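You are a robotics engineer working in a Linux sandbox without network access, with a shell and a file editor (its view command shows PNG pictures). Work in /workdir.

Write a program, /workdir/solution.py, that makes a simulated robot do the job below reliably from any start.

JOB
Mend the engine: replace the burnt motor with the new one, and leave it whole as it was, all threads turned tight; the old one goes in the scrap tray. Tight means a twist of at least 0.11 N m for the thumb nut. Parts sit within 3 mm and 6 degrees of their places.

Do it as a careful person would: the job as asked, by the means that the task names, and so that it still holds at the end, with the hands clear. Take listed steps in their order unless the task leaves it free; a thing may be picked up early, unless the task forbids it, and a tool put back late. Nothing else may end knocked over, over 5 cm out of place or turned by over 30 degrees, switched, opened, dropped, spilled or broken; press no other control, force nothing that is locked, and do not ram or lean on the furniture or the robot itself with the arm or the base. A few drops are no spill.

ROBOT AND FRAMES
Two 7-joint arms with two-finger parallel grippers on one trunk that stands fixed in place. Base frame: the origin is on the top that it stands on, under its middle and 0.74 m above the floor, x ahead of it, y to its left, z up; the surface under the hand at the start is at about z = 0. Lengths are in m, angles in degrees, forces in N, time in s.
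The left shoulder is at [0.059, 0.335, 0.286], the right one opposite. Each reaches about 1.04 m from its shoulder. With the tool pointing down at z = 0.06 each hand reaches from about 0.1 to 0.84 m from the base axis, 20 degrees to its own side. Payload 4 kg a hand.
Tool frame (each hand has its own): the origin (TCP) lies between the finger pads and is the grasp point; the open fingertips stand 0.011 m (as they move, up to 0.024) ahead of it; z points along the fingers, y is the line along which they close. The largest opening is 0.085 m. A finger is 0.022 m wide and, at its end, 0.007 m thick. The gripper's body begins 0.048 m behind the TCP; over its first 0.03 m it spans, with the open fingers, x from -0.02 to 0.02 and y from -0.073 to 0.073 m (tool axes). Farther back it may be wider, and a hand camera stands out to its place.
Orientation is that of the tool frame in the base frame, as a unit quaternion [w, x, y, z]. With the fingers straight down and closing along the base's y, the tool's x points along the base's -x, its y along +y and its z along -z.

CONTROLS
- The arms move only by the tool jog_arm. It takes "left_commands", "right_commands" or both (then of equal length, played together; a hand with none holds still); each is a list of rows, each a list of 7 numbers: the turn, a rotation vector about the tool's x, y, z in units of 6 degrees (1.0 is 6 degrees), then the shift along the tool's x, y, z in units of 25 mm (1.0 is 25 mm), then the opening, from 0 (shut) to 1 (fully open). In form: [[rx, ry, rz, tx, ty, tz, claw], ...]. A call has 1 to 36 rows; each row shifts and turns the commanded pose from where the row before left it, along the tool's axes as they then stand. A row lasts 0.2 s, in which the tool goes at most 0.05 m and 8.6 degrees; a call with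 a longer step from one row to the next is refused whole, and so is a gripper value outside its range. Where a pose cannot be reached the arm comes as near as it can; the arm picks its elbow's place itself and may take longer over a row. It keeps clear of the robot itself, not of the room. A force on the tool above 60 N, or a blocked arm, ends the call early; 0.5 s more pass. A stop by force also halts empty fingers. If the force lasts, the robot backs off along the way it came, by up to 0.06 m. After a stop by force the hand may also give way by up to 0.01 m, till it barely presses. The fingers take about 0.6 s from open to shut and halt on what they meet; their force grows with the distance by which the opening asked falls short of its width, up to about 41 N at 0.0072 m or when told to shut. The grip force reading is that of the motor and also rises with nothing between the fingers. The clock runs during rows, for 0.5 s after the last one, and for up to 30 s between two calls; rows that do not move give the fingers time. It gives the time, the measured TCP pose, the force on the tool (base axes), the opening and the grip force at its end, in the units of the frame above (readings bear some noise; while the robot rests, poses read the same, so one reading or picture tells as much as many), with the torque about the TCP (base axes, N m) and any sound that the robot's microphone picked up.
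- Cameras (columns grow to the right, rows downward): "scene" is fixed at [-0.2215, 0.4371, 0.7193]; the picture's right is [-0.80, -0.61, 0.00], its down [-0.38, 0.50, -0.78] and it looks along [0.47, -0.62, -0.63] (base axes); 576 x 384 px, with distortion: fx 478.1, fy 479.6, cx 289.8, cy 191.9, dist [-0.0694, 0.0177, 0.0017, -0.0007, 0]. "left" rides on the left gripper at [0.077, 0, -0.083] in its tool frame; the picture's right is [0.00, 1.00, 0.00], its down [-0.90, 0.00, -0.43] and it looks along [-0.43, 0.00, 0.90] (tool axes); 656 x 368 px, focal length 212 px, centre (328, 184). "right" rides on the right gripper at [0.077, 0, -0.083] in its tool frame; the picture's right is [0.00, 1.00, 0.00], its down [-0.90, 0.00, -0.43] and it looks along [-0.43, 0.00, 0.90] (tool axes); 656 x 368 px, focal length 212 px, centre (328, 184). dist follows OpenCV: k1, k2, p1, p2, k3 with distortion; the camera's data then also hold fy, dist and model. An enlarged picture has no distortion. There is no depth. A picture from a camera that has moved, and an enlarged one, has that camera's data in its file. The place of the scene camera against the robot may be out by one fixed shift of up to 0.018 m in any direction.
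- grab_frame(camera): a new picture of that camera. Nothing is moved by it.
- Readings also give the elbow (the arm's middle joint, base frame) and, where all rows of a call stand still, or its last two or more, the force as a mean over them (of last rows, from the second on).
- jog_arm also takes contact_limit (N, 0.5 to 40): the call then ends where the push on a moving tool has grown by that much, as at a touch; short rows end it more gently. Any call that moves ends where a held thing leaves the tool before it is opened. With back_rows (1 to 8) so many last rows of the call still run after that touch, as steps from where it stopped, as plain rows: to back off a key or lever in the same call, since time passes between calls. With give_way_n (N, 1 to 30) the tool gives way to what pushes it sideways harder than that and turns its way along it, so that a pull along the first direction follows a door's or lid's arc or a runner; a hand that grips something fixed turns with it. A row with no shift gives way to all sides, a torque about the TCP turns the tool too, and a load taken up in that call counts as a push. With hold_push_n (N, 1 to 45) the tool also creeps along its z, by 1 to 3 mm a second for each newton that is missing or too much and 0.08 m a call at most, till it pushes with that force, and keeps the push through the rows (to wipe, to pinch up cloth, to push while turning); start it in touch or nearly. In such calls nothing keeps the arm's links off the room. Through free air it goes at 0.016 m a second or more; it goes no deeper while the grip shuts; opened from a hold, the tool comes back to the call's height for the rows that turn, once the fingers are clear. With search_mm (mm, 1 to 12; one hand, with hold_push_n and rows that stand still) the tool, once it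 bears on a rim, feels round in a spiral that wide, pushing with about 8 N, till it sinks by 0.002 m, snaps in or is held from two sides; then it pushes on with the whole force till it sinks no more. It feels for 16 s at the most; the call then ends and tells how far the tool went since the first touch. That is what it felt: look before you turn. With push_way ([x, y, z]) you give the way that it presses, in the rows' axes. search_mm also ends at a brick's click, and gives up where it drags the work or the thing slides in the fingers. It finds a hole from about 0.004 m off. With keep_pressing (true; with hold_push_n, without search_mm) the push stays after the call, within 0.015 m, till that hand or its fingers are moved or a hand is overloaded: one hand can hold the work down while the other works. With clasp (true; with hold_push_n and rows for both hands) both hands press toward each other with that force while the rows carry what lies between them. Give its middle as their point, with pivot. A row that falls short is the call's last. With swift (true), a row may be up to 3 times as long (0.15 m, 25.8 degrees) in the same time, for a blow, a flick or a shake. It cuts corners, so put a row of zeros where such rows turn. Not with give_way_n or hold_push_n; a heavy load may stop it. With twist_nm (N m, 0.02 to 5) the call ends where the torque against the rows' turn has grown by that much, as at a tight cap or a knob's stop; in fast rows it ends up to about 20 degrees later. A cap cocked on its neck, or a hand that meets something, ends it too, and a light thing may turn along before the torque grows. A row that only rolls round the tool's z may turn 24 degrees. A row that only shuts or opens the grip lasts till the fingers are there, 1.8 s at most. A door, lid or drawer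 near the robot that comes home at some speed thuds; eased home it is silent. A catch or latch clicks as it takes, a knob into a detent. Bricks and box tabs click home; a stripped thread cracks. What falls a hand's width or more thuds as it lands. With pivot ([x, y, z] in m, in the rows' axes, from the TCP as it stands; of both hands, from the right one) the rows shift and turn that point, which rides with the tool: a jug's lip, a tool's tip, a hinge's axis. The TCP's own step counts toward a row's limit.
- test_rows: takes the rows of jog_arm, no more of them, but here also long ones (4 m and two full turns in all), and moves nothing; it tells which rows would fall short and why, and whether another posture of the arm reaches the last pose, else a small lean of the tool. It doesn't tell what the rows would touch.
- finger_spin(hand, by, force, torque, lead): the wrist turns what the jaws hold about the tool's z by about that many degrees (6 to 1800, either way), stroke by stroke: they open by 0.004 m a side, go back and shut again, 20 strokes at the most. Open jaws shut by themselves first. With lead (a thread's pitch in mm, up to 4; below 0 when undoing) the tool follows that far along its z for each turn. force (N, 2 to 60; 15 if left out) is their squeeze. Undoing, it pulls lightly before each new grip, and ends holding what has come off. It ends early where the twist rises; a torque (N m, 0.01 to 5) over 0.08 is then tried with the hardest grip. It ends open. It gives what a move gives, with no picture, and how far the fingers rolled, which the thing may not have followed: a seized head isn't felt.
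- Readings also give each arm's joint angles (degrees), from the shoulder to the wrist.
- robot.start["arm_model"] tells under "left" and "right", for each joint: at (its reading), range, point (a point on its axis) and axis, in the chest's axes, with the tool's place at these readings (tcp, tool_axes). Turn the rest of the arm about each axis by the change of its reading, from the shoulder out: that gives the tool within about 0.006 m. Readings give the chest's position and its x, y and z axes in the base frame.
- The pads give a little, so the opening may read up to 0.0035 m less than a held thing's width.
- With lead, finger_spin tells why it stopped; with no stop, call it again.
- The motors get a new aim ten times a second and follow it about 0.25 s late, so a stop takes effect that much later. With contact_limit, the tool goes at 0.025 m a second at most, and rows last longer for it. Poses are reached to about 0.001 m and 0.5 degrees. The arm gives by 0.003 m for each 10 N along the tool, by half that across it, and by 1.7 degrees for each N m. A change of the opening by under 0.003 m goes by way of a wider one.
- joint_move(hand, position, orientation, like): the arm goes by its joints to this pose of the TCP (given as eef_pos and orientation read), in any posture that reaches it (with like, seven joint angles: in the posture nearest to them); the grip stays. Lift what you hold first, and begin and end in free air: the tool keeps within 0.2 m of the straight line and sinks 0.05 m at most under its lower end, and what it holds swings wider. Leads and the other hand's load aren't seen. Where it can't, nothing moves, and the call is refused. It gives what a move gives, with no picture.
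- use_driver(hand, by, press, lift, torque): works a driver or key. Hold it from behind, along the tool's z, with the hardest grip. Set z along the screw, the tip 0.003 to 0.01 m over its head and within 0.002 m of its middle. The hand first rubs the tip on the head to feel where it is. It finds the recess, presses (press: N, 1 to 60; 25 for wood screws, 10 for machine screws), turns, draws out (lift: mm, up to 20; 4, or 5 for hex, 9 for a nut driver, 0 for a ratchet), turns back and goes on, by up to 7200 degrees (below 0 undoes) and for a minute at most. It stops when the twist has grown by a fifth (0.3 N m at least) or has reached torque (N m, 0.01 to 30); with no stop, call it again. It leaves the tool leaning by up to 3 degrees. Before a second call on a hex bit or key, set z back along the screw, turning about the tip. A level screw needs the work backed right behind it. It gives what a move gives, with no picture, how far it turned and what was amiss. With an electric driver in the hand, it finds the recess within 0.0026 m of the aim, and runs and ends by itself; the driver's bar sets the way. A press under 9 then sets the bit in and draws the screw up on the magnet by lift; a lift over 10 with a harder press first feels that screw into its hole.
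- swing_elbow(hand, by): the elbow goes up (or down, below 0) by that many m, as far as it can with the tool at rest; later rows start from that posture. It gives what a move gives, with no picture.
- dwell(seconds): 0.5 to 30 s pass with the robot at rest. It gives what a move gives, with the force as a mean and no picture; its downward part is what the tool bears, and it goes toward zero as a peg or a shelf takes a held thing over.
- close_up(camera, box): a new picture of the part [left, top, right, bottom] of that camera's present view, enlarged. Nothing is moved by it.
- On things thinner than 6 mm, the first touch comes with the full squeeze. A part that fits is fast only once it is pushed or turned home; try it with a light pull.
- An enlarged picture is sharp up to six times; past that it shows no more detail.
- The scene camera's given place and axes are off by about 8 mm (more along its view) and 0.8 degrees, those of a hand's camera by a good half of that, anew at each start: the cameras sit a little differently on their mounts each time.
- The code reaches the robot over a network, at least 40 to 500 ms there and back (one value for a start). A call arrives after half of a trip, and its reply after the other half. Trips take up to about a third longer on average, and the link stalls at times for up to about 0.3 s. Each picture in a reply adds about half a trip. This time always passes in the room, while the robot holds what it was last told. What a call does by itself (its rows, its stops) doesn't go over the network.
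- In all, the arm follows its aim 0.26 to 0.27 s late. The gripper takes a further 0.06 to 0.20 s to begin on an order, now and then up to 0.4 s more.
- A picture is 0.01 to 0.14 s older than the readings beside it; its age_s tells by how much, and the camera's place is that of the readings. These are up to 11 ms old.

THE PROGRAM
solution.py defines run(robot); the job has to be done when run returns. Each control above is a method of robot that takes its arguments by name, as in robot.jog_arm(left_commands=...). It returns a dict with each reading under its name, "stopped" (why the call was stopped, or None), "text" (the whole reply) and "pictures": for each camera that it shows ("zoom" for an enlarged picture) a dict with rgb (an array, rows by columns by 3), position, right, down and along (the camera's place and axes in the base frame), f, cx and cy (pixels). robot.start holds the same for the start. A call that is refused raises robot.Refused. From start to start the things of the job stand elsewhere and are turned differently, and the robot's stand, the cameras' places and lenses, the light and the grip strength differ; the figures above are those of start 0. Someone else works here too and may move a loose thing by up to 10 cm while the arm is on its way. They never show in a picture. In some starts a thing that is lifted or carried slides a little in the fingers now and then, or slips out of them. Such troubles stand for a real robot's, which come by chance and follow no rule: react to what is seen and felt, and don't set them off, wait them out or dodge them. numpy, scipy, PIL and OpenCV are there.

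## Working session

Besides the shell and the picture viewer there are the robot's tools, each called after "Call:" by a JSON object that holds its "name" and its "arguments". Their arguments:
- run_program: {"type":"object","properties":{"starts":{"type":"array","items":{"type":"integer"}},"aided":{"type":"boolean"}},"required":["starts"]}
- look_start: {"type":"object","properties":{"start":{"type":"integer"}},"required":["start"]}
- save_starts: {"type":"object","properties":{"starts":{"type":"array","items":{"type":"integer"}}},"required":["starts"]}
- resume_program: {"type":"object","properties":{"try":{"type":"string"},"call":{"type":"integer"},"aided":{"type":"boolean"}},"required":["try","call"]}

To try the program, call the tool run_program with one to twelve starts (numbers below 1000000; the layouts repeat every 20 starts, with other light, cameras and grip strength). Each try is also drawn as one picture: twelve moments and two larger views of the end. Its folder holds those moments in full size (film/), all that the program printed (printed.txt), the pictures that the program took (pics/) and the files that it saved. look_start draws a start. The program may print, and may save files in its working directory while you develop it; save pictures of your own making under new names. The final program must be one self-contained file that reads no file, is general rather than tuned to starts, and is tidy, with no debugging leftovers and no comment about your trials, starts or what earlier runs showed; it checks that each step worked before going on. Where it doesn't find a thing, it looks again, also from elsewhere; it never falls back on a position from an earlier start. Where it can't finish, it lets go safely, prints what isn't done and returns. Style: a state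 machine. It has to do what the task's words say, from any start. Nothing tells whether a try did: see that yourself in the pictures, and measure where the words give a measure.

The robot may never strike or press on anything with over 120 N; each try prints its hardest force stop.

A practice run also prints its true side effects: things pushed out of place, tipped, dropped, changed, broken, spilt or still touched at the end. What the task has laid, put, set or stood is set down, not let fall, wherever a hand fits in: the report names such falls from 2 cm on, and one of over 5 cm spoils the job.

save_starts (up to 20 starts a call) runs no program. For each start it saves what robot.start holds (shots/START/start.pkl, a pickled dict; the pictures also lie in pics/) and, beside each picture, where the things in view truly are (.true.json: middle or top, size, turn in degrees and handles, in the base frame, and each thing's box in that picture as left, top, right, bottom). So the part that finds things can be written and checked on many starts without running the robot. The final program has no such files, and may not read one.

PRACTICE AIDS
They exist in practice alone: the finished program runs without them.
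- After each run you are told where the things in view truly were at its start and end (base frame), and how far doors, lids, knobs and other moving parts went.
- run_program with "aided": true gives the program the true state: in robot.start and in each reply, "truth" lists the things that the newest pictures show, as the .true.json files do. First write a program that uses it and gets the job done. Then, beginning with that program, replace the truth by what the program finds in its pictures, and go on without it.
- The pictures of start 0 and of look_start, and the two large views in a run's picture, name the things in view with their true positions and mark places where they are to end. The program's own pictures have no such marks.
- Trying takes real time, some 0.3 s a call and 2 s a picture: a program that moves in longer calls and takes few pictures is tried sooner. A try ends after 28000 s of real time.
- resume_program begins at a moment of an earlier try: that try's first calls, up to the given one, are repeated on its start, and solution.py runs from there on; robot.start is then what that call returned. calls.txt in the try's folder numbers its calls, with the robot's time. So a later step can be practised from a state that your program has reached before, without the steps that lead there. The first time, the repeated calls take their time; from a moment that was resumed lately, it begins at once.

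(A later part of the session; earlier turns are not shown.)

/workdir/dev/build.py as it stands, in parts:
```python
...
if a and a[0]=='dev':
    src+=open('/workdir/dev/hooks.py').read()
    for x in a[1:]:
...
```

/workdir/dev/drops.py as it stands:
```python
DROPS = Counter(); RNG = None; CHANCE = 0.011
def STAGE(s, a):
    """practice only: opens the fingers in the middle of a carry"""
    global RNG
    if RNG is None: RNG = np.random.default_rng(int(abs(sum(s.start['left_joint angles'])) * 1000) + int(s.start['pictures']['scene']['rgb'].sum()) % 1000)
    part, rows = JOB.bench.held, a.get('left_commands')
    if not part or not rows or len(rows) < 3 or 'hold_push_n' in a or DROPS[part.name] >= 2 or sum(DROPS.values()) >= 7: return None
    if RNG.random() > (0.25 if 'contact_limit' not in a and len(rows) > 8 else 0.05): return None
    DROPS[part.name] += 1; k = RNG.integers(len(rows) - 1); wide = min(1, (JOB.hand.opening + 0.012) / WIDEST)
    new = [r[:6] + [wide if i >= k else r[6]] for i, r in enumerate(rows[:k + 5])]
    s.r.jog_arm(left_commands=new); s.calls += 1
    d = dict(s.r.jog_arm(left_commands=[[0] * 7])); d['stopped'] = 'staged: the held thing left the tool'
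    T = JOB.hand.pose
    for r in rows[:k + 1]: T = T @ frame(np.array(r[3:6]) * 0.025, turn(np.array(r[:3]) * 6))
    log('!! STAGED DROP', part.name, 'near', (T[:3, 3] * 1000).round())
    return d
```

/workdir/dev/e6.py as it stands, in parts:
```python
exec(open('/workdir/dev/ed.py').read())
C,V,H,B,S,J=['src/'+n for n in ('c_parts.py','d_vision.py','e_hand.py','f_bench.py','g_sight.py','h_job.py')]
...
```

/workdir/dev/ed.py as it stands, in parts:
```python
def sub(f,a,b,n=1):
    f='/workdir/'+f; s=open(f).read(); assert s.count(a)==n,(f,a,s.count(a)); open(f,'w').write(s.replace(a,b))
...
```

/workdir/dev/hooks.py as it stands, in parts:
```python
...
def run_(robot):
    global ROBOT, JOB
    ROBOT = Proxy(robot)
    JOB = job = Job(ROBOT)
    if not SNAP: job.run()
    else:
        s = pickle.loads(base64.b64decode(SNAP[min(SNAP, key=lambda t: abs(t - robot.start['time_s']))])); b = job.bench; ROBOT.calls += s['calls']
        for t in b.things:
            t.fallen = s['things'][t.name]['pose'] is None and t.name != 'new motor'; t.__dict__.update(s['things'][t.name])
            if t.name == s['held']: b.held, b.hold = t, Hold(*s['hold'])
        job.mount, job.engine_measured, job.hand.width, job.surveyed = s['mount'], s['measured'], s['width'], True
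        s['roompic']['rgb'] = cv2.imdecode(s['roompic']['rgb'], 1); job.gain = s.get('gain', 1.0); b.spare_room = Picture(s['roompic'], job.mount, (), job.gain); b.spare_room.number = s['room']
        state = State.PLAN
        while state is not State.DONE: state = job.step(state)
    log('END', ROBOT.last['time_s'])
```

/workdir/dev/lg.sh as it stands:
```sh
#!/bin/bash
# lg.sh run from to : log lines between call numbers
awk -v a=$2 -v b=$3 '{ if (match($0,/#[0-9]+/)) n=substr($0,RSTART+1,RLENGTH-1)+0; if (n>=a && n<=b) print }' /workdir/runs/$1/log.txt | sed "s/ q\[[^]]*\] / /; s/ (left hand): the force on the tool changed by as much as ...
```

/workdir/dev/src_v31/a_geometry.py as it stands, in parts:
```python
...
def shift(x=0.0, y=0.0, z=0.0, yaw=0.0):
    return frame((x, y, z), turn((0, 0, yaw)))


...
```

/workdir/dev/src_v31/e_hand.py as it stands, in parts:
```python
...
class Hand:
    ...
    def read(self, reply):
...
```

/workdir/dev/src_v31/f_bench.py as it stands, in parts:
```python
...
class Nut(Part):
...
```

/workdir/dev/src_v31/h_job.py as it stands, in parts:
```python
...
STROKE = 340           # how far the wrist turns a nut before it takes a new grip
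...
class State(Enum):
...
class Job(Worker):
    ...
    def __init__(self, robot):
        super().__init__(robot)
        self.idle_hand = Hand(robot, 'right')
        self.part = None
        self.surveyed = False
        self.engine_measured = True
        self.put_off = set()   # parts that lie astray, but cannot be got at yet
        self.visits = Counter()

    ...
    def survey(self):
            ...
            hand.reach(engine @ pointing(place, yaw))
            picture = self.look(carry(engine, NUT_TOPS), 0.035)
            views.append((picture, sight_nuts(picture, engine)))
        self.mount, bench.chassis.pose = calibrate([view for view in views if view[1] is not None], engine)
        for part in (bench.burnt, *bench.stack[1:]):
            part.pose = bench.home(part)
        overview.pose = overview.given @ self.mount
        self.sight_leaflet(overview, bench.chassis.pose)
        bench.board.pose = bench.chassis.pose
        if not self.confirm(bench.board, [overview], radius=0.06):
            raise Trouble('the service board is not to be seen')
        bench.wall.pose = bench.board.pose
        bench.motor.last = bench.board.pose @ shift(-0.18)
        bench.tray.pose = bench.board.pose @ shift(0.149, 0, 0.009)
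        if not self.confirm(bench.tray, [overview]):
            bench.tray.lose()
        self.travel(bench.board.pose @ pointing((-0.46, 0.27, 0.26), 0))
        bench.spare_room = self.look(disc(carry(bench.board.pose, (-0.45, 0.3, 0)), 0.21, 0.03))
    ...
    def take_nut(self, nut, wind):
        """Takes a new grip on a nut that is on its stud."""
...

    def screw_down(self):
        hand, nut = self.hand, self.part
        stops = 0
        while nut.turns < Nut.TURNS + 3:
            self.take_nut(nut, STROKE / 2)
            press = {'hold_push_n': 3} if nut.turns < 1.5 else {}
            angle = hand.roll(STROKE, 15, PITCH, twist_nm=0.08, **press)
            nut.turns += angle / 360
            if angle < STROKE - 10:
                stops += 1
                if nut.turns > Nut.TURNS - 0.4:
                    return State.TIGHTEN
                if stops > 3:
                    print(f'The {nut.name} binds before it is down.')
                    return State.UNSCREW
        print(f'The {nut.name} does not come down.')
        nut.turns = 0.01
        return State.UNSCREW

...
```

```bash
cd /workdir && cat > dev/e1.py <<'E'
exec(open('/workdir/dev/ed.py').read())
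sub('src/h_job.py','''        self.surveyed = False
''','''        self.surveyed = False
        self.berth = None      # the engine's pose before the work
''')
sub('src/h_job.py','''        bench.board.pose = bench.chassis.pose
''','''        self.berth = bench.board.pose = bench.chassis.pose
''')
sub('src/h_job.py','''    def screw_down(self):
        hand, nut = self.hand, self.part
        stops = 0
        while nut.turns < Nut.TURNS + 3:
            self.take_nut(nut, STROKE / 2)
''','''    def ease_back(self, nut):
        """Aims the next grip a little toward where the nut first stood, as the engine can creep in its cradle."""
        way = (self.berth @ nut.home - nut.pose)[:2, 3]
        if nut.turns > 1.5 and np.linalg.norm(way) < 0.006:
            nut.pose = shift(*np.clip(way, -0.0007, 0.0007)) @ nut.pose

    def screw_down(self):
        hand, nut = self.hand, self.part
        stops = 0
        while nut.turns < Nut.TURNS + 3:
            self.ease_back(nut)
            self.take_nut(nut, STROKE / 2)
''')
sub('dev/hooks.py',"        state = State.PLAN\n","        state = State.PLAN; job.berth = b.chassis.pose\n")
s=open('dev/drops.py').read()
s=s.replace("DROPS[part.name] >= 2 or sum(DROPS.values()) >= 7","DROPS[part.name] >= 1 or sum(DROPS.values()) >= 4")
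s=s.replace("if RNG.random() > (0.25 if 'contact_limit' not in a and len(rows) > 8 else 0.05): return None",
 "if RNG.random() > (3.5 if 'nut' in part.name else 0.8) * (0.2 if 'contact_limit' not in a and len(rows) > 8 else 0.02): return None")
open('dev/drops2.py','w').write(s)
E
python3 dev/e1.py; diff dev/drops.py dev/drops2.py | wc -l; OMP_NUM_THREADS=1 timeout 300 python3 dev/fake.py 12; python3 dev/build.py dev dev/drops2.py
```

```text
6
12 robot 718 cpu 19 pics 76 hits set() [] True FIN:new MEA:new PIC:new FIT:new MEA:new
```

Call:
{"name": "run_program", "arguments": {"starts": [302,303,304,306,309,311,315,316,319,321], "aided": true}}

```text
start 302: the program ran to its end; ended at 1263 s after 750 calls; force stops 0; side effects: none; picture: runs/032_start302/film.png
truly, at the start (base frame, m): new motor middle [0.287, 0.147, 0.012], turned 74.0 degrees; engine body middle [0.18, -0.048, 0.085], turned -90.0 degrees; thumb nut middle [0.18, -0.033, 0.114], turned -90.0 degrees; thumb nut middle [0.18, -0.129, 0.114], turned -90.0 degrees; scrap tray inside top [0.18, -0.23, 0.013], turned -90.0 degrees; engine leaflet middle [0.469, -0.014, 0.133], turned -107.0 degrees; scrap tray middle [0.18, -0.23, 0.019], turned -90.0 degrees; engine chassis middle [0.18, -0.05, 0.062], turned -90.0 degrees
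truly, at the end (base frame, m): engine body middle [0.18, -0.046, 0.085], turned -90.0 degrees; thumb nut middle [0.179, -0.032, 0.114], turned 173.0 degrees; thumb nut middle [0.181, -0.128, 0.114], turned 84.0 degrees; burnt motor middle [0.181, -0.232, 0.026], turned -90.0 degrees; scrap tray inside top [0.18, -0.23, 0.013], turned -90.0 degrees; scrap tray middle [0.18, -0.23, 0.019], turned -90.0 degrees; engine chassis middle [0.179, -0.049, 0.062], turned -89.0 degrees; service board middle [0.18, -0.05, 0.011], turned -90.0 degrees; blue plug middle [0.426, -0.555, 0.007], turned -90.0 degrees; blue plug middle [0.426, -0.609, 0.007], turned -90.0 degrees; blue lead middle [0.301, -0.582, 0.003]; purple plug middle [0.426, -0.661, 0.007], turned -90.0 degrees; engine leaflet middle [0.471, -0.017, 0.133], turned -107.0 degrees; purple lead middle [0.301, -0.688, 0.003]; purple plug middle [0.426, -0.715, 0.007], turned -90.0 degrees

start 303: the program ran to its end; ended at 1866 s after 1019 calls; force stops 0; side effects: none; picture: runs/032_start303/film.png
truly, at the start (base frame, m): new motor middle [0.275, 0.119, 0.018], turned 138.0 degrees; engine body middle [0.18, 0.052, 0.085], turned -90.0 degrees; thumb nut middle [0.18, 0.067, 0.114], turned -90.0 degrees; thumb nut middle [0.18, -0.029, 0.114], turned -90.0 degrees; scrap tray inside top [0.18, -0.13, 0.013], turned -90.0 degrees; engine leaflet middle [0.423, 0.048, 0.133], turned -91.0 degrees; engine chassis middle [0.18, 0.05, 0.062], turned -90.0 degrees; scrap tray middle [0.18, -0.13, 0.019], turned -90.0 degrees; service board middle [0.18, 0.05, 0.011], turned -90.0 degrees
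truly, at the end (base frame, m): new motor middle [0.18, 0.019, 0.056], turned -91.0 degrees; engine body middle [0.181, 0.051, 0.085], turned -90.0 degrees; thumb nut middle [0.18, 0.066, 0.114], turned -149.0 degrees; burnt motor middle [0.182, -0.13, 0.026], turned -90.0 degrees; scrap tray inside top [0.18, -0.131, 0.013], turned -90.0 degrees; scrap tray middle [0.18, -0.131, 0.019], turned -90.0 degrees; engine chassis middle [0.18, 0.049, 0.062], turned -90.0 degrees; service board middle [0.18, 0.049, 0.011], turned -90.0 degrees; blue plug middle [0.426, -0.509, 0.007], turned -90.0 degrees; blue plug middle [0.426, -0.455, 0.007], turned -90.0 degrees; purple plug middle [0.426, -0.561, 0.007], turned -90.0 degrees; blue lead middle [0.301, -0.482, 0.003]; purple plug middle [0.426, -0.615, 0.007], turned -90.0 degrees; purple lead middle [0.301, -0.588, 0.003]; engine leaflet middle [0.429, 0.051, 0.133], turned -92.0 degrees; green plug middle [0.426, -0.667, 0.007], turned -90.0 degrees

start 304: the program ran to its end; ended at 1071 s after 639 calls; force stops 0; side effects: none; picture: runs/032_start304/film.png
truly, at the start (base frame, m): new motor middle [0.114, 0.183, 0.022], turned -136.0 degrees; engine body middle [0.18, -0.048, 0.085], turned -90.0 degrees; thumb nut middle [0.18, -0.033, 0.114], turned -90.0 degrees; thumb nut middle [0.18, -0.129, 0.114], turned -90.0 degrees; scrap tray inside top [0.18, -0.23, 0.013], turned -90.0 degrees; engine leaflet middle [0.423, -0.104, 0.133], turned -98.0 degrees; blue plug middle [0.426, -0.555, 0.007], turned -90.0 degrees; blue plug middle [0.426, -0.609, 0.007], turned -90.0 degrees; purple plug middle [0.426, -0.661, 0.007], turned -90.0 degrees; blue lead middle [0.301, -0.582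, 0.003]; purple plug middle [0.426, -0.715, 0.007], turned -90.0 degrees; purple lead middle [0.301, -0.688, 0.003]; green plug middle [0.427, -0.767, 0.007], turned -90.0 degrees; engine chassis middle [0.18, -0.05, 0.062], turned -90.0 degrees
truly, at the end (base frame, m): engine body middle [0.179, -0.05, 0.085], turned -89.0 degrees; thumb nut middle [0.178, -0.034, 0.114], turned -157.0 degrees; thumb nut middle [0.18, -0.13, 0.114], turned 162.0 degrees; burnt motor middle [0.179, -0.232, 0.026], turned -90.0 degrees; scrap tray inside top [0.18, -0.231, 0.013], turned -90.0 degrees; scrap tray middle [0.18, -0.231, 0.019], turned -90.0 degrees; engine leaflet middle [0.423, -0.104, 0.133], turned -98.0 degrees; engine chassis middle [0.179, -0.051, 0.062], turned -89.0 degrees; service board middle [0.18, -0.051, 0.011], turned -90.0 degrees; blue plug middle [0.426, -0.555, 0.007], turned -90.0 degrees; blue plug middle [0.426, -0.609, 0.007], turned -90.0 degrees; blue lead middle [0.301, -0.582, 0.003]; purple plug middle [0.426, -0.661, 0.007], turned -90.0 degrees; purple lead middle [0.301, -0.688, 0.003]; purple plug middle [0.426, -0.715, 0.007], turned -90.0 degrees

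start 306: the program ran to its end; ended at 1372 s after 740 calls; force stops 0; side effects: none; picture: runs/032_start306/film.png
truly, at the start (base frame, m): new motor middle [0.138, 0.149, 0.022], turned -74.0 degrees; engine body middle [0.18, -0.048, 0.085], turned -90.0 degrees; thumb nut middle [0.18, -0.033, 0.114], turned -90.0 degrees; thumb nut middle [0.18, -0.129, 0.114], turned -90.0 degrees; scrap tray inside top [0.18, -0.23, 0.013], turned -90.0 degrees; engine leaflet middle [0.462, -0.096, 0.133], turned -87.0 degrees; blue plug middle [0.426, -0.555, 0.007], turned -90.0 degrees; blue plug middle [0.426, -0.609, 0.007], turned -90.0 degrees; blue lead middle [0.301, -0.582, 0.003]
truly, at the end (base frame, m): engine body middle [0.18, -0.048, 0.085], turned -90.0 degrees; thumb nut middle [0.18, -0.032, 0.114], turned -127.0 degrees; thumb nut middle [0.471, 0.242, 0.011], turned -87.0 degrees; burnt motor middle [0.182, -0.23, 0.026], turned -90.0 degrees; scrap tray inside top [0.18, -0.23, 0.013], turned -90.0 degrees; blue plug middle [0.426, -0.555, 0.007], turned -90.0 degrees; engine leaflet middle [0.457, -0.1, 0.133], turned -85.0 degrees; blue plug middle [0.426, -0.609, 0.007], turned -90.0 degrees; blue lead middle [0.301, -0.582, 0.003]; purple plug middle [0.426, -0.661, 0.007], turned -90.0 degrees; purple lead middle [0.301, -0.688, 0.003]; purple plug middle [0.426, -0.715, 0.007], turned -90.0 degrees

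start 309: the program ran to its end; ended at 1121 s after 644 calls; force stops 0; side effects: none; picture: runs/032_start309/film.png
truly, at the start (base frame, m): new motor middle [0.245, 0.168, 0.022], turned 82.0 degrees; engine body middle [0.18, -0.048, 0.085], turned -90.0 degrees; thumb nut middle [0.18, -0.033, 0.114], turned -90.0 degrees; thumb nut middle [0.18, -0.129, 0.114], turned -90.0 degrees; engine leaflet middle [0.469, -0.061, 0.133], turned -102.0 degrees; blue plug middle [0.426, -0.555, 0.007], turned -90.0 degrees; blue lead middle [0.301, -0.582, 0.003]; blue plug middle [0.426, -0.609, 0.007], turned -90.0 degrees; scrap tray middle [0.18, -0.23, 0.019], turned -90.0 degrees; purple plug middle [0.426, -0.661, 0.007], turned -90.0 degrees
truly, at the end (base frame, m): engine body middle [0.18, -0.05, 0.085], turned -90.0 degrees; thumb nut middle [0.18, -0.034, 0.114], turned -156.0 degrees; thumb nut middle [0.179, -0.13, 0.114], turned -171.0 degrees; burnt motor middle [0.18, -0.232, 0.026], turned -90.0 degrees; scrap tray inside top [0.18, -0.23, 0.013], turned -90.0 degrees; scrap tray middle [0.18, -0.23, 0.019], turned -90.0 degrees; engine chassis middle [0.18, -0.051, 0.062], turned -90.0 degrees; service board middle [0.18, -0.05, 0.011], turned -90.0 degrees; engine leaflet middle [0.469, -0.061, 0.133], turned -102.0 degrees; blue plug middle [0.426, -0.555, 0.007], turned -90.0 degrees; blue plug middle [0.426, -0.609, 0.007], turned -90.0 degrees; blue lead middle [0.301, -0.582, 0.003]; purple plug middle [0.426, -0.661, 0.007], turned -90.0 degrees; purple lead middle [0.301, -0.688, 0.003]; purple plug middle [0.426, -0.715, 0.007], turned -90.0 degrees

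start 311: the program ran to its end; ended at 1604 s after 953 calls; force stops 0; side effects: none; picture: runs/032_start311/film.png
truly, at the start (base frame, m): new motor middle [0.282, 0.128, 0.012], turned 90.0 degrees; engine body middle [0.18, -0.048, 0.085], turned -90.0 degrees; thumb nut middle [0.18, -0.033, 0.114], turned -90.0 degrees; thumb nut middle [0.18, -0.129, 0.114], turned -90.0 degrees; scrap tray inside top [0.18, -0.23, 0.013], turned -90.0 degrees; engine leaflet middle [0.42, -0.063, 0.133], turned -88.0 degrees; scrap tray middle [0.18, -0.23, 0.019], turned -90.0 degrees; blue plug middle [0.426, -0.555, 0.007], turned -90.0 degrees; engine chassis middle [0.18, -0.05, 0.062], turned -90.0 degrees
truly, at the end (base frame, m): new motor middle [0.179, -0.079, 0.056], turned -90.0 degrees; engine body middle [0.179, -0.048, 0.085], turned -91.0 degrees; thumb nut middle [0.178, -0.032, 0.114], turned 132.0 degrees; thumb nut middle [0.178, -0.128, 0.114], turned -98.0 degrees; burnt motor middle [0.18, -0.229, 0.026], turned -90.0 degrees; scrap tray inside top [0.18, -0.23, 0.013], turned -90.0 degrees; scrap tray middle [0.18, -0.23, 0.019], turned -90.0 degrees; engine chassis middle [0.178, -0.049, 0.062], turned -90.0 degrees; engine leaflet middle [0.42, -0.063, 0.133], turned -88.0 degrees; service board middle [0.18, -0.05, 0.011], turned -90.0 degrees; blue plug middle [0.426, -0.555, 0.007], turned -90.0 degrees; blue plug middle [0.426, -0.609, 0.007], turned -90.0 degrees; blue lead middle [0.301, -0.582, 0.003]; purple plug middle [0.426, -0.661, 0.007], turned -90.0 degrees; purple lead middle [0.301, -0.688, 0.003]; purple plug middle [0.426, -0.715, 0.007], turned -90.0 degrees

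start 315: the program ran to its end; ended at 1724 s after 923 calls; force stops 0; side effects: none; picture: runs/032_start315/film.png
truly, at the start (base frame, m): new motor middle [0.123, 0.187, 0.022], turned 18.0 degrees; engine body middle [0.18, 0.002, 0.085], turned -90.0 degrees; thumb nut middle [0.18, 0.017, 0.114], turned -90.0 degrees; thumb nut middle [0.18, -0.079, 0.114], turned -90.0 degrees; scrap tray inside top [0.18, -0.18, 0.013], turned -90.0 degrees; engine leaflet middle [0.407, 0.021, 0.133], turned -97.0 degrees; scrap tray middle [0.18, -0.18, 0.019], turned -90.0 degrees; engine chassis middle [0.18, 0.0, 0.062], turned -90.0 degrees; service board middle [0.18, 0.0, 0.011], turned -90.0 degrees
truly, at the end (base frame, m): engine body middle [0.179, 0.001, 0.085], turned -90.0 degrees; thumb nut middle [0.179, 0.017, 0.114], turned -3.0 degrees; thumb nut middle [0.179, -0.079, 0.114], turned 113.0 degrees; burnt motor middle [0.181, -0.182, 0.026], turned -90.0 degrees; scrap tray inside top [0.18, -0.18, 0.013], turned -90.0 degrees; scrap tray middle [0.18, -0.18, 0.019], turned -90.0 degrees; engine chassis middle [0.179, 0.0, 0.062], turned -90.0 degrees; service board middle [0.18, 0.0, 0.011], turned -90.0 degrees; blue plug middle [0.426, -0.505, 0.007], turned -90.0 degrees; engine leaflet middle [0.417, 0.025, 0.133], turned -99.0 degrees; blue plug middle [0.426, -0.559, 0.007], turned -90.0 degrees; blue lead middle [0.301, -0.532, 0.003]; purple plug middle [0.426, -0.611, 0.007], turned -90.0 degrees; purple lead middle [0.301, -0.638, 0.003]; purple plug middle [0.426, -0.665, 0.007], turned -90.0 degrees; green plug middle [0.426, -0.717, 0.007], turned -90.0 degrees

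start 316: the program ran to its end; ended at 1811 s after 1038 calls; force stops 0; side effects: none; picture: runs/032_start316/film.png
truly, at the start (base frame, m): new motor middle [0.314, 0.027, 0.013], turned -87.0 degrees; engine body middle [0.18, 0.052, 0.085], turned -90.0 degrees; thumb nut middle [0.18, 0.067, 0.114], turned -90.0 degrees; thumb nut middle [0.18, -0.029, 0.114], turned -90.0 degrees; scrap tray inside top [0.18, -0.13, 0.013], turned -90.0 degrees; engine leaflet middle [0.48, 0.04, 0.133], turned -87.0 degrees; engine chassis middle [0.18, 0.05, 0.062], turned -90.0 degrees; service board middle [0.18, 0.05, 0.011], turned -90.0 degrees; scrap tray middle [0.18, -0.13, 0.019], turned -90.0 degrees
truly, at the end (base frame, m): new motor middle [0.18, 0.02, 0.056], turned -89.0 degrees; engine body middle [0.18, 0.052, 0.085], turned -89.0 degrees; thumb nut middle [0.179, 0.067, 0.114], turned 62.0 degrees; thumb nut middle [0.181, -0.029, 0.114], turned 87.0 degrees; burnt motor middle [0.183, -0.13, 0.026], turned -90.0 degrees; scrap tray inside top [0.181, -0.13, 0.013], turned -90.0 degrees; scrap tray middle [0.181, -0.13, 0.019], turned -90.0 degrees; engine chassis middle [0.179, 0.05, 0.062], turned -89.0 degrees; service board middle [0.18, 0.05, 0.011], turned -90.0 degrees; blue plug middle [0.426, -0.509, 0.007], turned -90.0 degrees; blue plug middle [0.426, -0.455, 0.007], turned -90.0 degrees; purple plug middle [0.426, -0.561, 0.007], turned -90.0 degrees; blue lead middle [0.301, -0.482, 0.003]; purple plug middle [0.426, -0.615, 0.007], turned -90.0 degrees; engine leaflet middle [0.48, 0.04, 0.133], turned -87.0 degrees; purple lead middle [0.301, -0.588, 0.003]

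start 319: the program ran to its end; ended at 1913 s after 957 calls; force stops 0; side effects: none; picture: runs/032_start319/film.png
truly, at the start (base frame, m): new motor middle [0.147, 0.247, 0.022], turned 109.0 degrees; engine body middle [0.18, 0.052, 0.085], turned -90.0 degrees; thumb nut middle [0.18, 0.067, 0.114], turned -90.0 degrees; thumb nut middle [0.18, -0.029, 0.114], turned -90.0 degrees; scrap tray inside top [0.18, -0.13, 0.013], turned -90.0 degrees; engine leaflet middle [0.41, 0.05, 0.133], turned -89.0 degrees; engine chassis middle [0.18, 0.05, 0.062], turned -90.0 degrees; scrap tray middle [0.18, -0.13, 0.019], turned -90.0 degrees; service board middle [0.18, 0.05, 0.011], turned -90.0 degrees
truly, at the end (base frame, m): engine body middle [0.179, 0.05, 0.085], turned -91.0 degrees; thumb nut middle [0.18, 0.066, 0.114], turned -44.0 degrees; thumb nut middle [0.178, -0.03, 0.114], turned -162.0 degrees; burnt motor middle [0.183, -0.132, 0.026], turned -90.0 degrees; scrap tray inside top [0.181, -0.13, 0.013], turned -90.0 degrees; scrap tray middle [0.181, -0.13, 0.019], turned -90.0 degrees; engine chassis middle [0.18, 0.049, 0.062], turned -91.0 degrees; engine leaflet middle [0.41, 0.05, 0.133], turned -89.0 degrees; service board middle [0.181, 0.05, 0.011], turned -90.0 degrees; blue plug middle [0.426, -0.509, 0.007], turned -90.0 degrees; blue plug middle [0.426, -0.455, 0.007], turned -90.0 degrees; purple plug middle [0.426, -0.561, 0.007], turned -90.0 degrees; blue lead middle [0.301, -0.482, 0.003]; purple plug middle [0.426, -0.615, 0.007], turned -90.0 degrees; purple lead middle [0.301, -0.588, 0.003]; green plug middle [0.426, -0.667, 0.007], turned -90.0 degrees
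truly, parts that move: door lever turns from 0 (shut) to 40 (open) degrees: -0 at the start, -0 to -0 on the way, -0 at the end

start 321: the program ran to its end; ended at 1571 s after 1301 calls; force stops 0; side effects: none; picture: runs/032_start321/film.png
truly, at the start (base frame, m): new motor middle [0.289, 0.201, 0.012], turned 94.0 degrees; engine body middle [0.18, 0.052, 0.085], turned -90.0 degrees; thumb nut middle [0.18, 0.067, 0.114], turned -90.0 degrees; thumb nut middle [0.18, -0.029, 0.114], turned -90.0 degrees; scrap tray inside top [0.18, -0.13, 0.013], turned -90.0 degrees; engine leaflet middle [0.44, -0.009, 0.133], turned -91.0 degrees; scrap tray middle [0.18, -0.13, 0.019], turned -90.0 degrees; engine chassis middle [0.18, 0.05, 0.062], turned -90.0 degrees; service board middle [0.18, 0.05, 0.011], turned -90.0 degrees
truly, at the end (base frame, m): new motor middle [0.18, 0.02, 0.056], turned -90.0 degrees; engine body middle [0.179, 0.053, 0.085], turned -89.0 degrees; thumb nut middle [0.18, 0.067, 0.114], turned 32.0 degrees; thumb nut middle [0.469, 0.38, 0.008], turned -75.0 degrees; burnt motor middle [0.181, -0.131, 0.026], turned -90.0 degrees; scrap tray inside top [0.18, -0.131, 0.013], turned -90.0 degrees; blue plug middle [0.426, -0.509, 0.007], turned -90.0 degrees; blue plug middle [0.426, -0.455, 0.007], turned -90.0 degrees; purple plug middle [0.426, -0.561, 0.007], turned -90.0 degrees; blue lead middle [0.301, -0.482, 0.003]; purple plug middle [0.426, -0.615, 0.007], turned -90.0 degrees; purple lead middle [0.301, -0.588, 0.003]; green plug middle [0.426, -0.667, 0.007], turned -90.0 degrees; engine leaflet middle [0.441, -0.01, 0.133], turned -91.0 degrees; green lead middle [0.301, -0.694, 0.003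]; green plug middle [0.426, -0.721, 0.007], turned -90.0 degrees
```

```bash
cd /workdir; python3 dev/brief.py 032 | sed 's/ sw//g'; grep -n "blocked" runs/032*/log.txt | sed "s/ q\[[^]]*\] / /" | cut -c1-220 | head -20
```

```text
032_start302 [UNSCREW, rear nut: it does not lift #107] [DROP rear nut near [303. 130. 177.] #149] [DROP circuit board near [189.  10. 154.] #381] [FIT, circuit board: it has slipped out of the fingers #381] [DROP front nut near [353. 117. 105.] #568] [LAY, front nut: it has slipped out of the fingers #602] [MENDED #729] END 1262.9  

032_start303 [DROP front nut near [443. 366.  75.] #78] JM [LAY, front nut: X (stopped in row 7: the held thing left the tool; the comm #129] [LAY, front nut: it has slipped out of the fingers #230] [DROP rear nut near [224. 264. 185.] #353] JM [LAY, rear nut: X (stopped in row 7: the held thing left the tool; the comma #394] [DROP body near [493. 438. 129.] #441] [FIT, new motor: X (stopped in row 8: the held thing left the tool; the comm #691] [MENDED #1001] END 1866.4  

032_start304 [DROP front nut near [396. 260. 126.] #80] [DROP rear nut near [375. 211. 113.] #138] [LAY, rear nut: it has slipped out of the fingers #138] [DROP circuit board near [246.  40. 155.] #394] [MENDED #620] END 1070.6  

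032_start306 [DROP front nut near [346. 221. 196.] #70] [DROP rear nut near [189.  24. 174.] #143] [FIT, new motor: X (stopped in row 7: the held thing left the tool; the comm #309] [MAKE_ROOM, front nut: there is no way to take hold of it #531] [MAKE_ROOM, front nut: the fingers did not close on it #566] [LAY, front nut: it did not come down on what was to bear it #614] [LAY, front nut: it did not come down on what was to bear it #621] [it did not come down on what was to bear it #725] [it did not come down on what was to bear it #725] [Not done: the front nut is not known to be fitted. #725] END 1371.7 [17] 

032_start309 [DROP front nut near [468. 279.  47.] #79] [PICK, circuit board: the fingers did not close on it #340] [DROP body near [643. 370.  71.] #437] [PICK, body: it does not lift #437] [MENDED #623] END 1121.0  

032_start311 [DROP front nut near [326. 285. 192.] #108] [DROP rear nut near [226.  28. 200.] #268] [PICK, rear nut: the fingers met something on the way in #295] [MAKE_ROOM, rear nut: it is not where it was #360] [DROP body near [194. 150. 188.] #409] JM [DROP burnt motor near [179. -80. 175.] #554] [PICK, rear nut: the fingers met something on the way in #750] [MENDED #934] END 1604.3  

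032_start315 [DROP front nut near [210.  20. 168.] #75] JM JM [DROP rear nut near [368. 373. 240.] #284] JM [DROP clamp near [364. 413.  36.] #448] [DROP ballast block near [220.  65. 155.] #569] [FIT, ballast block: it has slipped out of the fingers #569] [MAKE_ROOM, ballast block: there is no way to take hold of it #595] [MAKE_ROOM, ballast block: there is no way to take hold of it #611] [PICK, ballast block: the fingers met something on the way in #625] [MENDED #905] END 1723.7  

032_start316 [DROP ballast block near [294. 235. 120.] #197] [DROP circuit board near [180.  20. 114.] #379] [DROP rear nut near [403. 355.  56.] #436] [DROP front nut near [214.  66. 170.] #596] [FIT, front nut: it has slipped out of the fingers #596] [PICK, front nut: it is not where it was #778] [MENDED #1019] END 1811.4  

032_start319 [DROP front nut near [196. 188. 190.] #79] [DROP rear nut near [398. 362.  81.] #164] [DROP body near [180.  49. 137.] #183] [DROP ballast block near [461. 480.  41.] #260] [MEASURE, body: the chassis is not where it was #777] [MENDED #935] END 1913.4  

032_start321 [SURVEY: X (out of reach) #1] JM [DROP rear nut near [273. 237. 197.] #173] [PICK, ballast block: the fingers did not close on it #379] [DROP front nut near [396. 293. 117.] #567] [LAY, front nut: X (stopped in row 10: the held thing left the tool; the com #726] [PICK, front nut: it has slipped out of the fingers #753] JM     REFUSED joint_move it found no way there; nothing moved     REFUSED joint_move it found no way there; nothing moved [FIT, front nut: there is no clear way for the hand #868]     REFUSED joint_move it found no way there; nothing moved     REFUSED joint_move it found no way there; nothing moved [FIT, front nut: there is no clear way for the hand #894]     REFUSED joint_move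 it found no way there; nothing moved     REFUSED joint_move it found no way there; nothing moved     REFUSED joint_move it found no way there; nothing moved     REFUSED joint_move it found no way there; nothing moved     REFUSED joint_move it found no way there; nothing moved     REFUSED joint_move it found no way there; nothing moved     REFUSED joint_move it found no way there; nothing moved     REFUSED joint_move it found no way there; nothing moved     REFUSED joint_move it found no way there; nothing moved     REFUSED joint_move it found no way there; nothing moved     REFUSED joint_move it found no way there; nothing moved     REFUSED joint_move it found no way there; nothing moved     REFUSED joint_move it found no way there; nothing moved     REFUSED joint_move it found no way there; nothing moved     REFUSED joint_move it found no way there; nothing moved     REFUSED joint_move it found no way there; nothing moved     REFUSED joint_move it found no way there; nothing moved     REFUSED joint_move it found no way there; nothing moved     REFUSED joint_move it found no way there; nothing moved     REFUSED joint_move it found no way there; nothing moved     REFUSED joint_move it found no way there; nothing moved     REFUSED joint_move it found no way there; nothing moved     REFUSED joint_move it found no way there; nothing moved     REFUSED joint_move it found no way there; nothing moved     REFUSED joint_move it found no way there; nothing moved     REFUSED joint_move it found no way there; nothing moved     REFUSED joint_move it found no way there; nothing moved     REFUSED joint_move it found no way there; nothing moved     REFUSED joint_move it found no way there; nothing moved     REFUSED joint_move it found no way there; nothing moved     REFUSED joint_move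 it found no way there; nothing moved     REFUSED joint_move it found no way there; nothing moved [Not done: the front nut is not known to be fitted. #1270] END 1571.3 [18] 
```

```bash
cd /workdir && dev/lg.sh 032_start306 515 625 175 | grep -v "test_rows\|n 4 marks\|seatings" | head -80
```

```text
 #515 890.8 l 23r w15 {tw: 0.08} at [179.4 -31.5 132. ] [-36.3 0.3 0.1] f[-0.8, 0.7, 0.6] tz-0.06 o21.0 stop 11 : the torque grew by the amount asked; 
TIGHTEN rear nut #515 t 890.8
 #516 892.3 l 1r w31 at [179.3 -31.5 132. ] [-35.6 0.3 0.1] f[-1.8, 0.5, -0.5] tz0.02 o31.5 
 #517 893.2 l 2r w31 at [179.2 -31.3 132.2] [-11.8 0.5 -0. ] f[0.5, 0.7, -0.4] tz-0.02 o31.5 
 #518 894.0 l 1r w31 at [179.5 -32.4 131.7] [-12. -0.2 0. ] f[-0.1, -0.4, -0.2] tz0.01 o31.5 
 #519 895.5 l 1r w15 at [179.8 -31.7 131.6] [-11.9 -0.1 0. ] f[-0.8, 2.7, 0.6] tz0.04 o21.5 
 #520 906.8 spin ['fingers rolled: 1.0', 'strokes: 2', 'stopped: the twist at the wrist rose to the torque asked for'] [0.1799, -0.0317, 0.1313] 0.0321
 #521 907.7 l 1r w38 at [179.9 -31.7 131.3] [-22.8 -0.1 0. ] f[-0.1, 0.2, 0.4] tz0.01 o38.0 
MEASURE rear nut #521 t 907.7
 #522 909.5 l 6r w38 {cl: 7} at [180.1 -31.3 161.8] [-22.8 -0.2 -0.1] f[-0.4, -0.6, 0.0] tz-0.03 o38.0 
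 #525 911.0 l 4r w85 at [179.8 -29.7 193.5] [-0.2 0.1 0.3] f[-0.5, -0.5, 0.3] tz0.01 o85.2 
 #529 912.5 l 3r w85 at [ 178.8 -132.5 191.7] [ 0.2 0.1 -0.1] f[-0.3, 0.6, 0.2] tz-0.01 o85.2 
 #530 913.2 l 1r w85 at [ 179.6 -129.1 193.6] [ 0.2 -0.1 -0.1] f[0.4, 0.4, 0.8] tz0.03 o85.2 
 FIT confirm chassis pics [526, 531] n 76 marks [0.78, 0.78, 0.33] [179.7 -47.9 62.7] yaw -90.2 tilt 0.3 | ERR [-0.3 1.1 0.7] true yaw -90.0 tilt 0
 FIT confirm rear nut pics [526, 531] n 26 marks [0.55, 0.55, 0.14] [179.7 -30.9 114.3] yaw -89.4 tilt 0.8 | ERR [-0.3 1.1 0.3] true yaw -127.0 tilt 0
PICK front nut #531 t 913.2
MAKE_ROOM front nut #531 t 913.2
!! MAKE_ROOM, front nut: there is no way to take hold of it
RECOVER front nut #531 t 913.2
 #532 944.1 l 1r w85 at [ 179.6 -129.2 193.6] [ 0.2 -0.1 -0.1] f[0.9, -1.1, 0.1] tz0.0 o85.2 
 #533 946.5 l 9r w85 {cl: 7} at [ 180. -127.9 239.6] [ 0.2 -0.2 -0.1] f[-1.3, -1.0, 0.2] tz0.0 o85.2 
FIND front nut #533 t 946.5
 #536 949.6 l 12r w85 at [380.7 119.7 241. ] [-270. 0.3 -0. ] f[-0.3, 0.2, 0.7] tz-0.03 o85.2 
 FIT locate front nut pics [537] n 30056 marks [0.47, 0.37, 0.37, 0.35] [434.1 118.6 10.9] yaw 142.9 tilt 90.0 | ERR [ 3.1 -1.4 -0.1] true yaw -47.0 tilt 90
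 #540 952.5 l 1r w85 at [387.1 119.3 210.6] [-270. -0.2 -0.2] f[-0.7, 0.1, 0.6] tz-0.03 o85.2 
 #544 956.0 l 13r w85 at [475.1 170.3 270. ] [-0.2 0. -0. ] f[-0.2, -1.4, 0.0] tz-0.02 o85.2 
 FIT locate front nut pics [541, 545] n 1898 marks [0.53, 0.45, 0.43, 0.37] [435.2 124.3 9.1] yaw -46.0 tilt 88.5 | ERR [ 4.2 4.3 -1.9] true yaw -47.0 tilt 90
 #548 961.3 l 9r w85 at [240.2 99.6 130.4] [ 0.3 -0. 0.2] f[-0.1, 0.2, 0.2] tz-0.01 o85.2 
 #552 962.9 l 3r w85 at [236.4 -1.4 132.1] [ 0.1 0.2 -0.1] f[-0.4, -0.1, -0.1] tz0.01 o85.2 
 FIT locate front nut pics [549, 553] n 1898 marks [0.14, 0.13, 0.12, 0.11] [246.4 37. 15.2] yaw -0.4 tilt 174.4 | ERR [ 66.4 69. -98.8] true yaw -127.0 tilt 0
 #556 967.1 l 4r w85 at [247.9 134.9 128.6] [ 0. -0.3 -0. ] f[0.2, 0.9, -1.1] tz-0.01 o85.2 
 #560 968.7 l 3r w85 at [248.5 234.8 127.2] [ 0.1 -0.2 -0. ] f[0.0, 0.5, 0.6] tz-0.01 o85.2 
 FIT locate front nut pics [557, 561] n 1898 marks [0.23, 0.23, 0.18, 0.18] [253.1 174.8 8.2] yaw -92.0 tilt 76.4 | ERR [-177.9 54.8 -2.8] true yaw -47.0 tilt 90
PICK front nut #561 t 968.7
MAKE_ROOM front nut #561 t 968.7
 #564 1003.2 l 19r w30 at [416.1 187.7 98.2] [-257.2 -33.7 -7.7] f[0.9, 0.6, 0.1] tz0.01 o30.8 
 #565 1004.0 l 1r w30 at [419.8 187.4 96. ] [-257.2 -34.2 -7.4] f[-0.3, 0.1, 0.5] tz0.01 o30.8 
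 FIT confirm front nut pics [566] n 219 marks [0.56, 0.55, 0.34, 0.34] [430.3 120.5 10.8] yaw -47.5 tilt 90.1 | ERR [-0.7 0.5 -0.2] true yaw -47.0 tilt 90
PICK front nut #566 t 1004.0
MAKE_ROOM front nut #566 t 1004.0
 #569 1035.0 l 1r w30 at [421.1 177.8 99.7] [-257.7 -29.8 -6.4] f[0.1, 0.1, -0.4] tz0.03 o30.8 
 FIT confirm front nut pics [570] n 219 marks [0.54, 0.54, 0.52, 0.32] [430.8 119.7 10.8] yaw -47.6 tilt 90.1 | ERR [-0.2 -0.3 -0.2] true yaw -47.0 tilt 90
 #571 1039.2 l 17r w30 {cl: 6} at [427.4 135. 25.9] [-257.3 -29.3 -6.4] f[-0.2, 0.3, -0.2] tz0.0 o30.8 
 #572 1040.0 l 1r w30 at [428.2 135.8 26.9] [-257.7 -29.2 -6.4] f[0.1, 0.3, 0.0] tz0.02 o30.8 
 #573 1041.2 l 1r w0 at [428.5 135.9 26.7] [-257.7 -29.1 -6.4] f[0.2, 0.7, 0.7] tz-0.01 o16.2 
 #574 1042.1 l 1r w30 at [428.6 135.9 26.7] [-257.7 -29.1 -6.4] f[0.7, 0.2, -0.9] tz0.01 o30.4 
!! MAKE_ROOM, front nut: the fingers did not close on it
RECOVER front nut #574 t 1042.1
 #575 1042.9 l 1r w30 at [428.6 135.9 26.7] [-257.7 -29.1 -6.4] f[-0.3, 0.5, 0.6] tz-0.02 o30.4 
 #576 1046.9 l 17r w30 {cl: 7} at [419.5 176.8 98.7] [-257.7 -29.1 -6.4] f[0.0, -0.4, 0.1] tz-0.04 o30.4 
FIND front nut #576 t 1046.9
 #579 1049.8 l 11r w85 at [380.1 118.5 242.3] [-269.8 0.1 -0.2] f[0.1, 0.0, 0.3] tz0.04 o84.8 
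 FIT locate front nut pics [580] n 23608 marks [0.5, 0.47, 0.39, 0.38] [430.8 121.5 10.9] yaw 94.7 tilt 90.0 | ERR [-1.2 0.5 -0.1] true yaw -78.0 tilt 90
 #583 1052.7 l 1r w85 at [380.4 122. 210.4] [-270. -0.3 0.3] f[-0.2, -0.1, -0.9] tz0.01 o84.8 
 #587 1054.9 l 7r w85 at [438.9 59.1 269.9] [44.9 0.1 0. ] f[-0.2, 0.2, 0.7] tz0.01 o84.8 
 FIT locate front nut pics [584, 588] n 1898 marks [0.59, 0.57, 0.52, 0.48] [431.6 121.7 10.7] yaw 102.2 tilt 90.6 | ERR [-0.4 0.7 -0.3] true yaw -78.0 tilt 90
MEASURE front nut #588 t 1054.9
 #591 1060.0 l 8r w85 at [227.6 -77.8 191.7] [-269.8 0.3 -0.3] f[0.4, -1.3, 0.6] tz0.0 o84.8 
 #595 1065.9 l 25r w85 at [232.3 -80.9 195.2] [-90.2 -0.2 0.3] f[-0.4, 0.4, -0.1] tz-0.02 o84.8 
 #596 1066.7 l 1r w85 at [229.6 -79.7 192.5] [-89.6 0.1 -0.1] f[-0.1, 0.3, -0.2] tz0.01 o84.8 
 FIT confirm chassis pics [592, 597] n 76 marks [0.54, 0.38, 0.2] [179.5 -48.2 62.6] yaw -90.3 tilt 0.3 | ERR [-0.5 0.8 0.6] true yaw -90.0 tilt 0
PICK front nut #597 t 1066.7
MAKE_ROOM front nut #597 t 1066.7
 #600 1104.5 l 33r w23 at [417. 178.9 100.2] [-257.5 -29.4 -6.4] f[-0.2, 0.0, 0.6] tz0.0 o23.1 
 FIT confirm front nut pics [601] n 219 marks [0.43, 0.41, 0.39, 0.33] [431. 121.2 11. ] yaw 101.8 tilt 90.1 | ERR [-1. 0.2 -0. ] true yaw -78.0 tilt 90
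 #602 1109.0 l 18r w23 {cl: 6} at [430.9 135.2 27.9] [-258.1 -29.5 -6.1] f[1.0, 0.1, 0.2] tz-0.04 o23.1 
 #603 1109.8 l 1r w23 at [427.3 135.5 26.6] [-258.5 -29.3 -6. ] f[0.3, 0.3, 0.2] tz0.03 o23.1 
 #604 1110.9 l 1r w0 at [427.6 136.3 26.6] [-258.3 -29.2 -6.1] f[-0.2, -0.1, 0.2] tz0.01 o16.1 
 #605 1117.4 l 29r w0 {cl: 7} at [427.3 135.8 170.4] [-258.3 -29.2 -6.1] f[0.0, -0.5, -0.4] tz-0.03 o16.1 
 HOLD 0.016 False [15.5 15.6 8. ] [-30. -77.9 45. ]
LAY_ASIDE front nut #605 t 1117.4
 #606 1118.2 l 1r w0 {cl: 7} at [427.7 135.5 175.9] [-258.5 -29.3 -6. ] f[-0.2, 1.3, -0.4] tz-0.02 o16.1 
 #609 1121.6 l 9r w0 at [467.7 295.8 60. ] [-269.6 -29.7 0.1] f[-1.0, 0.4, -0.2] tz0.03 o16.1 
 HELD front nut stayed False ready False | was [467.7 280.4 44.3] yaw 90.3 tilt 90.3 | ERR [-0.3 0.4 0.3] true yaw -90.0 tilt 89 | now ERR [-1.1 7.6 4.2] tr
LAY_ASIDE front nut #610 t 1121.6
 #613 1123.7 l 1r w0 at [470.8 287.1 58.8] [-269.9 -29.7 -0.1] f[0.1, 0.1, 1.1] tz0.02 o16.1 
 HELD front nut stayed False ready False | was [470.1 278.9 47. ] yaw 89.9 tilt 89.8 | ERR [-0.9 7.9 4. ] true yaw -90.0 tilt 89 | now ERR [-1.6 10.7 5.3] tr
LAY_ASIDE front nut #614 t 1123.7
 #617 1126.1 l 3r w0 at [470.9 279.1 58.3] [-269.8 -12.9 -0.1] f[0.9, -1.3, -1.1] tz0.01 o16.1 
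 HELD front nut stayed True ready False | was [469.5 277. 46.7] yaw 90.1 tilt 89.7 | ERR [-1.5 9. 8.7] true yaw -90.0 tilt 89 | now ERR [-1.4 9.3 8.6] tr
```

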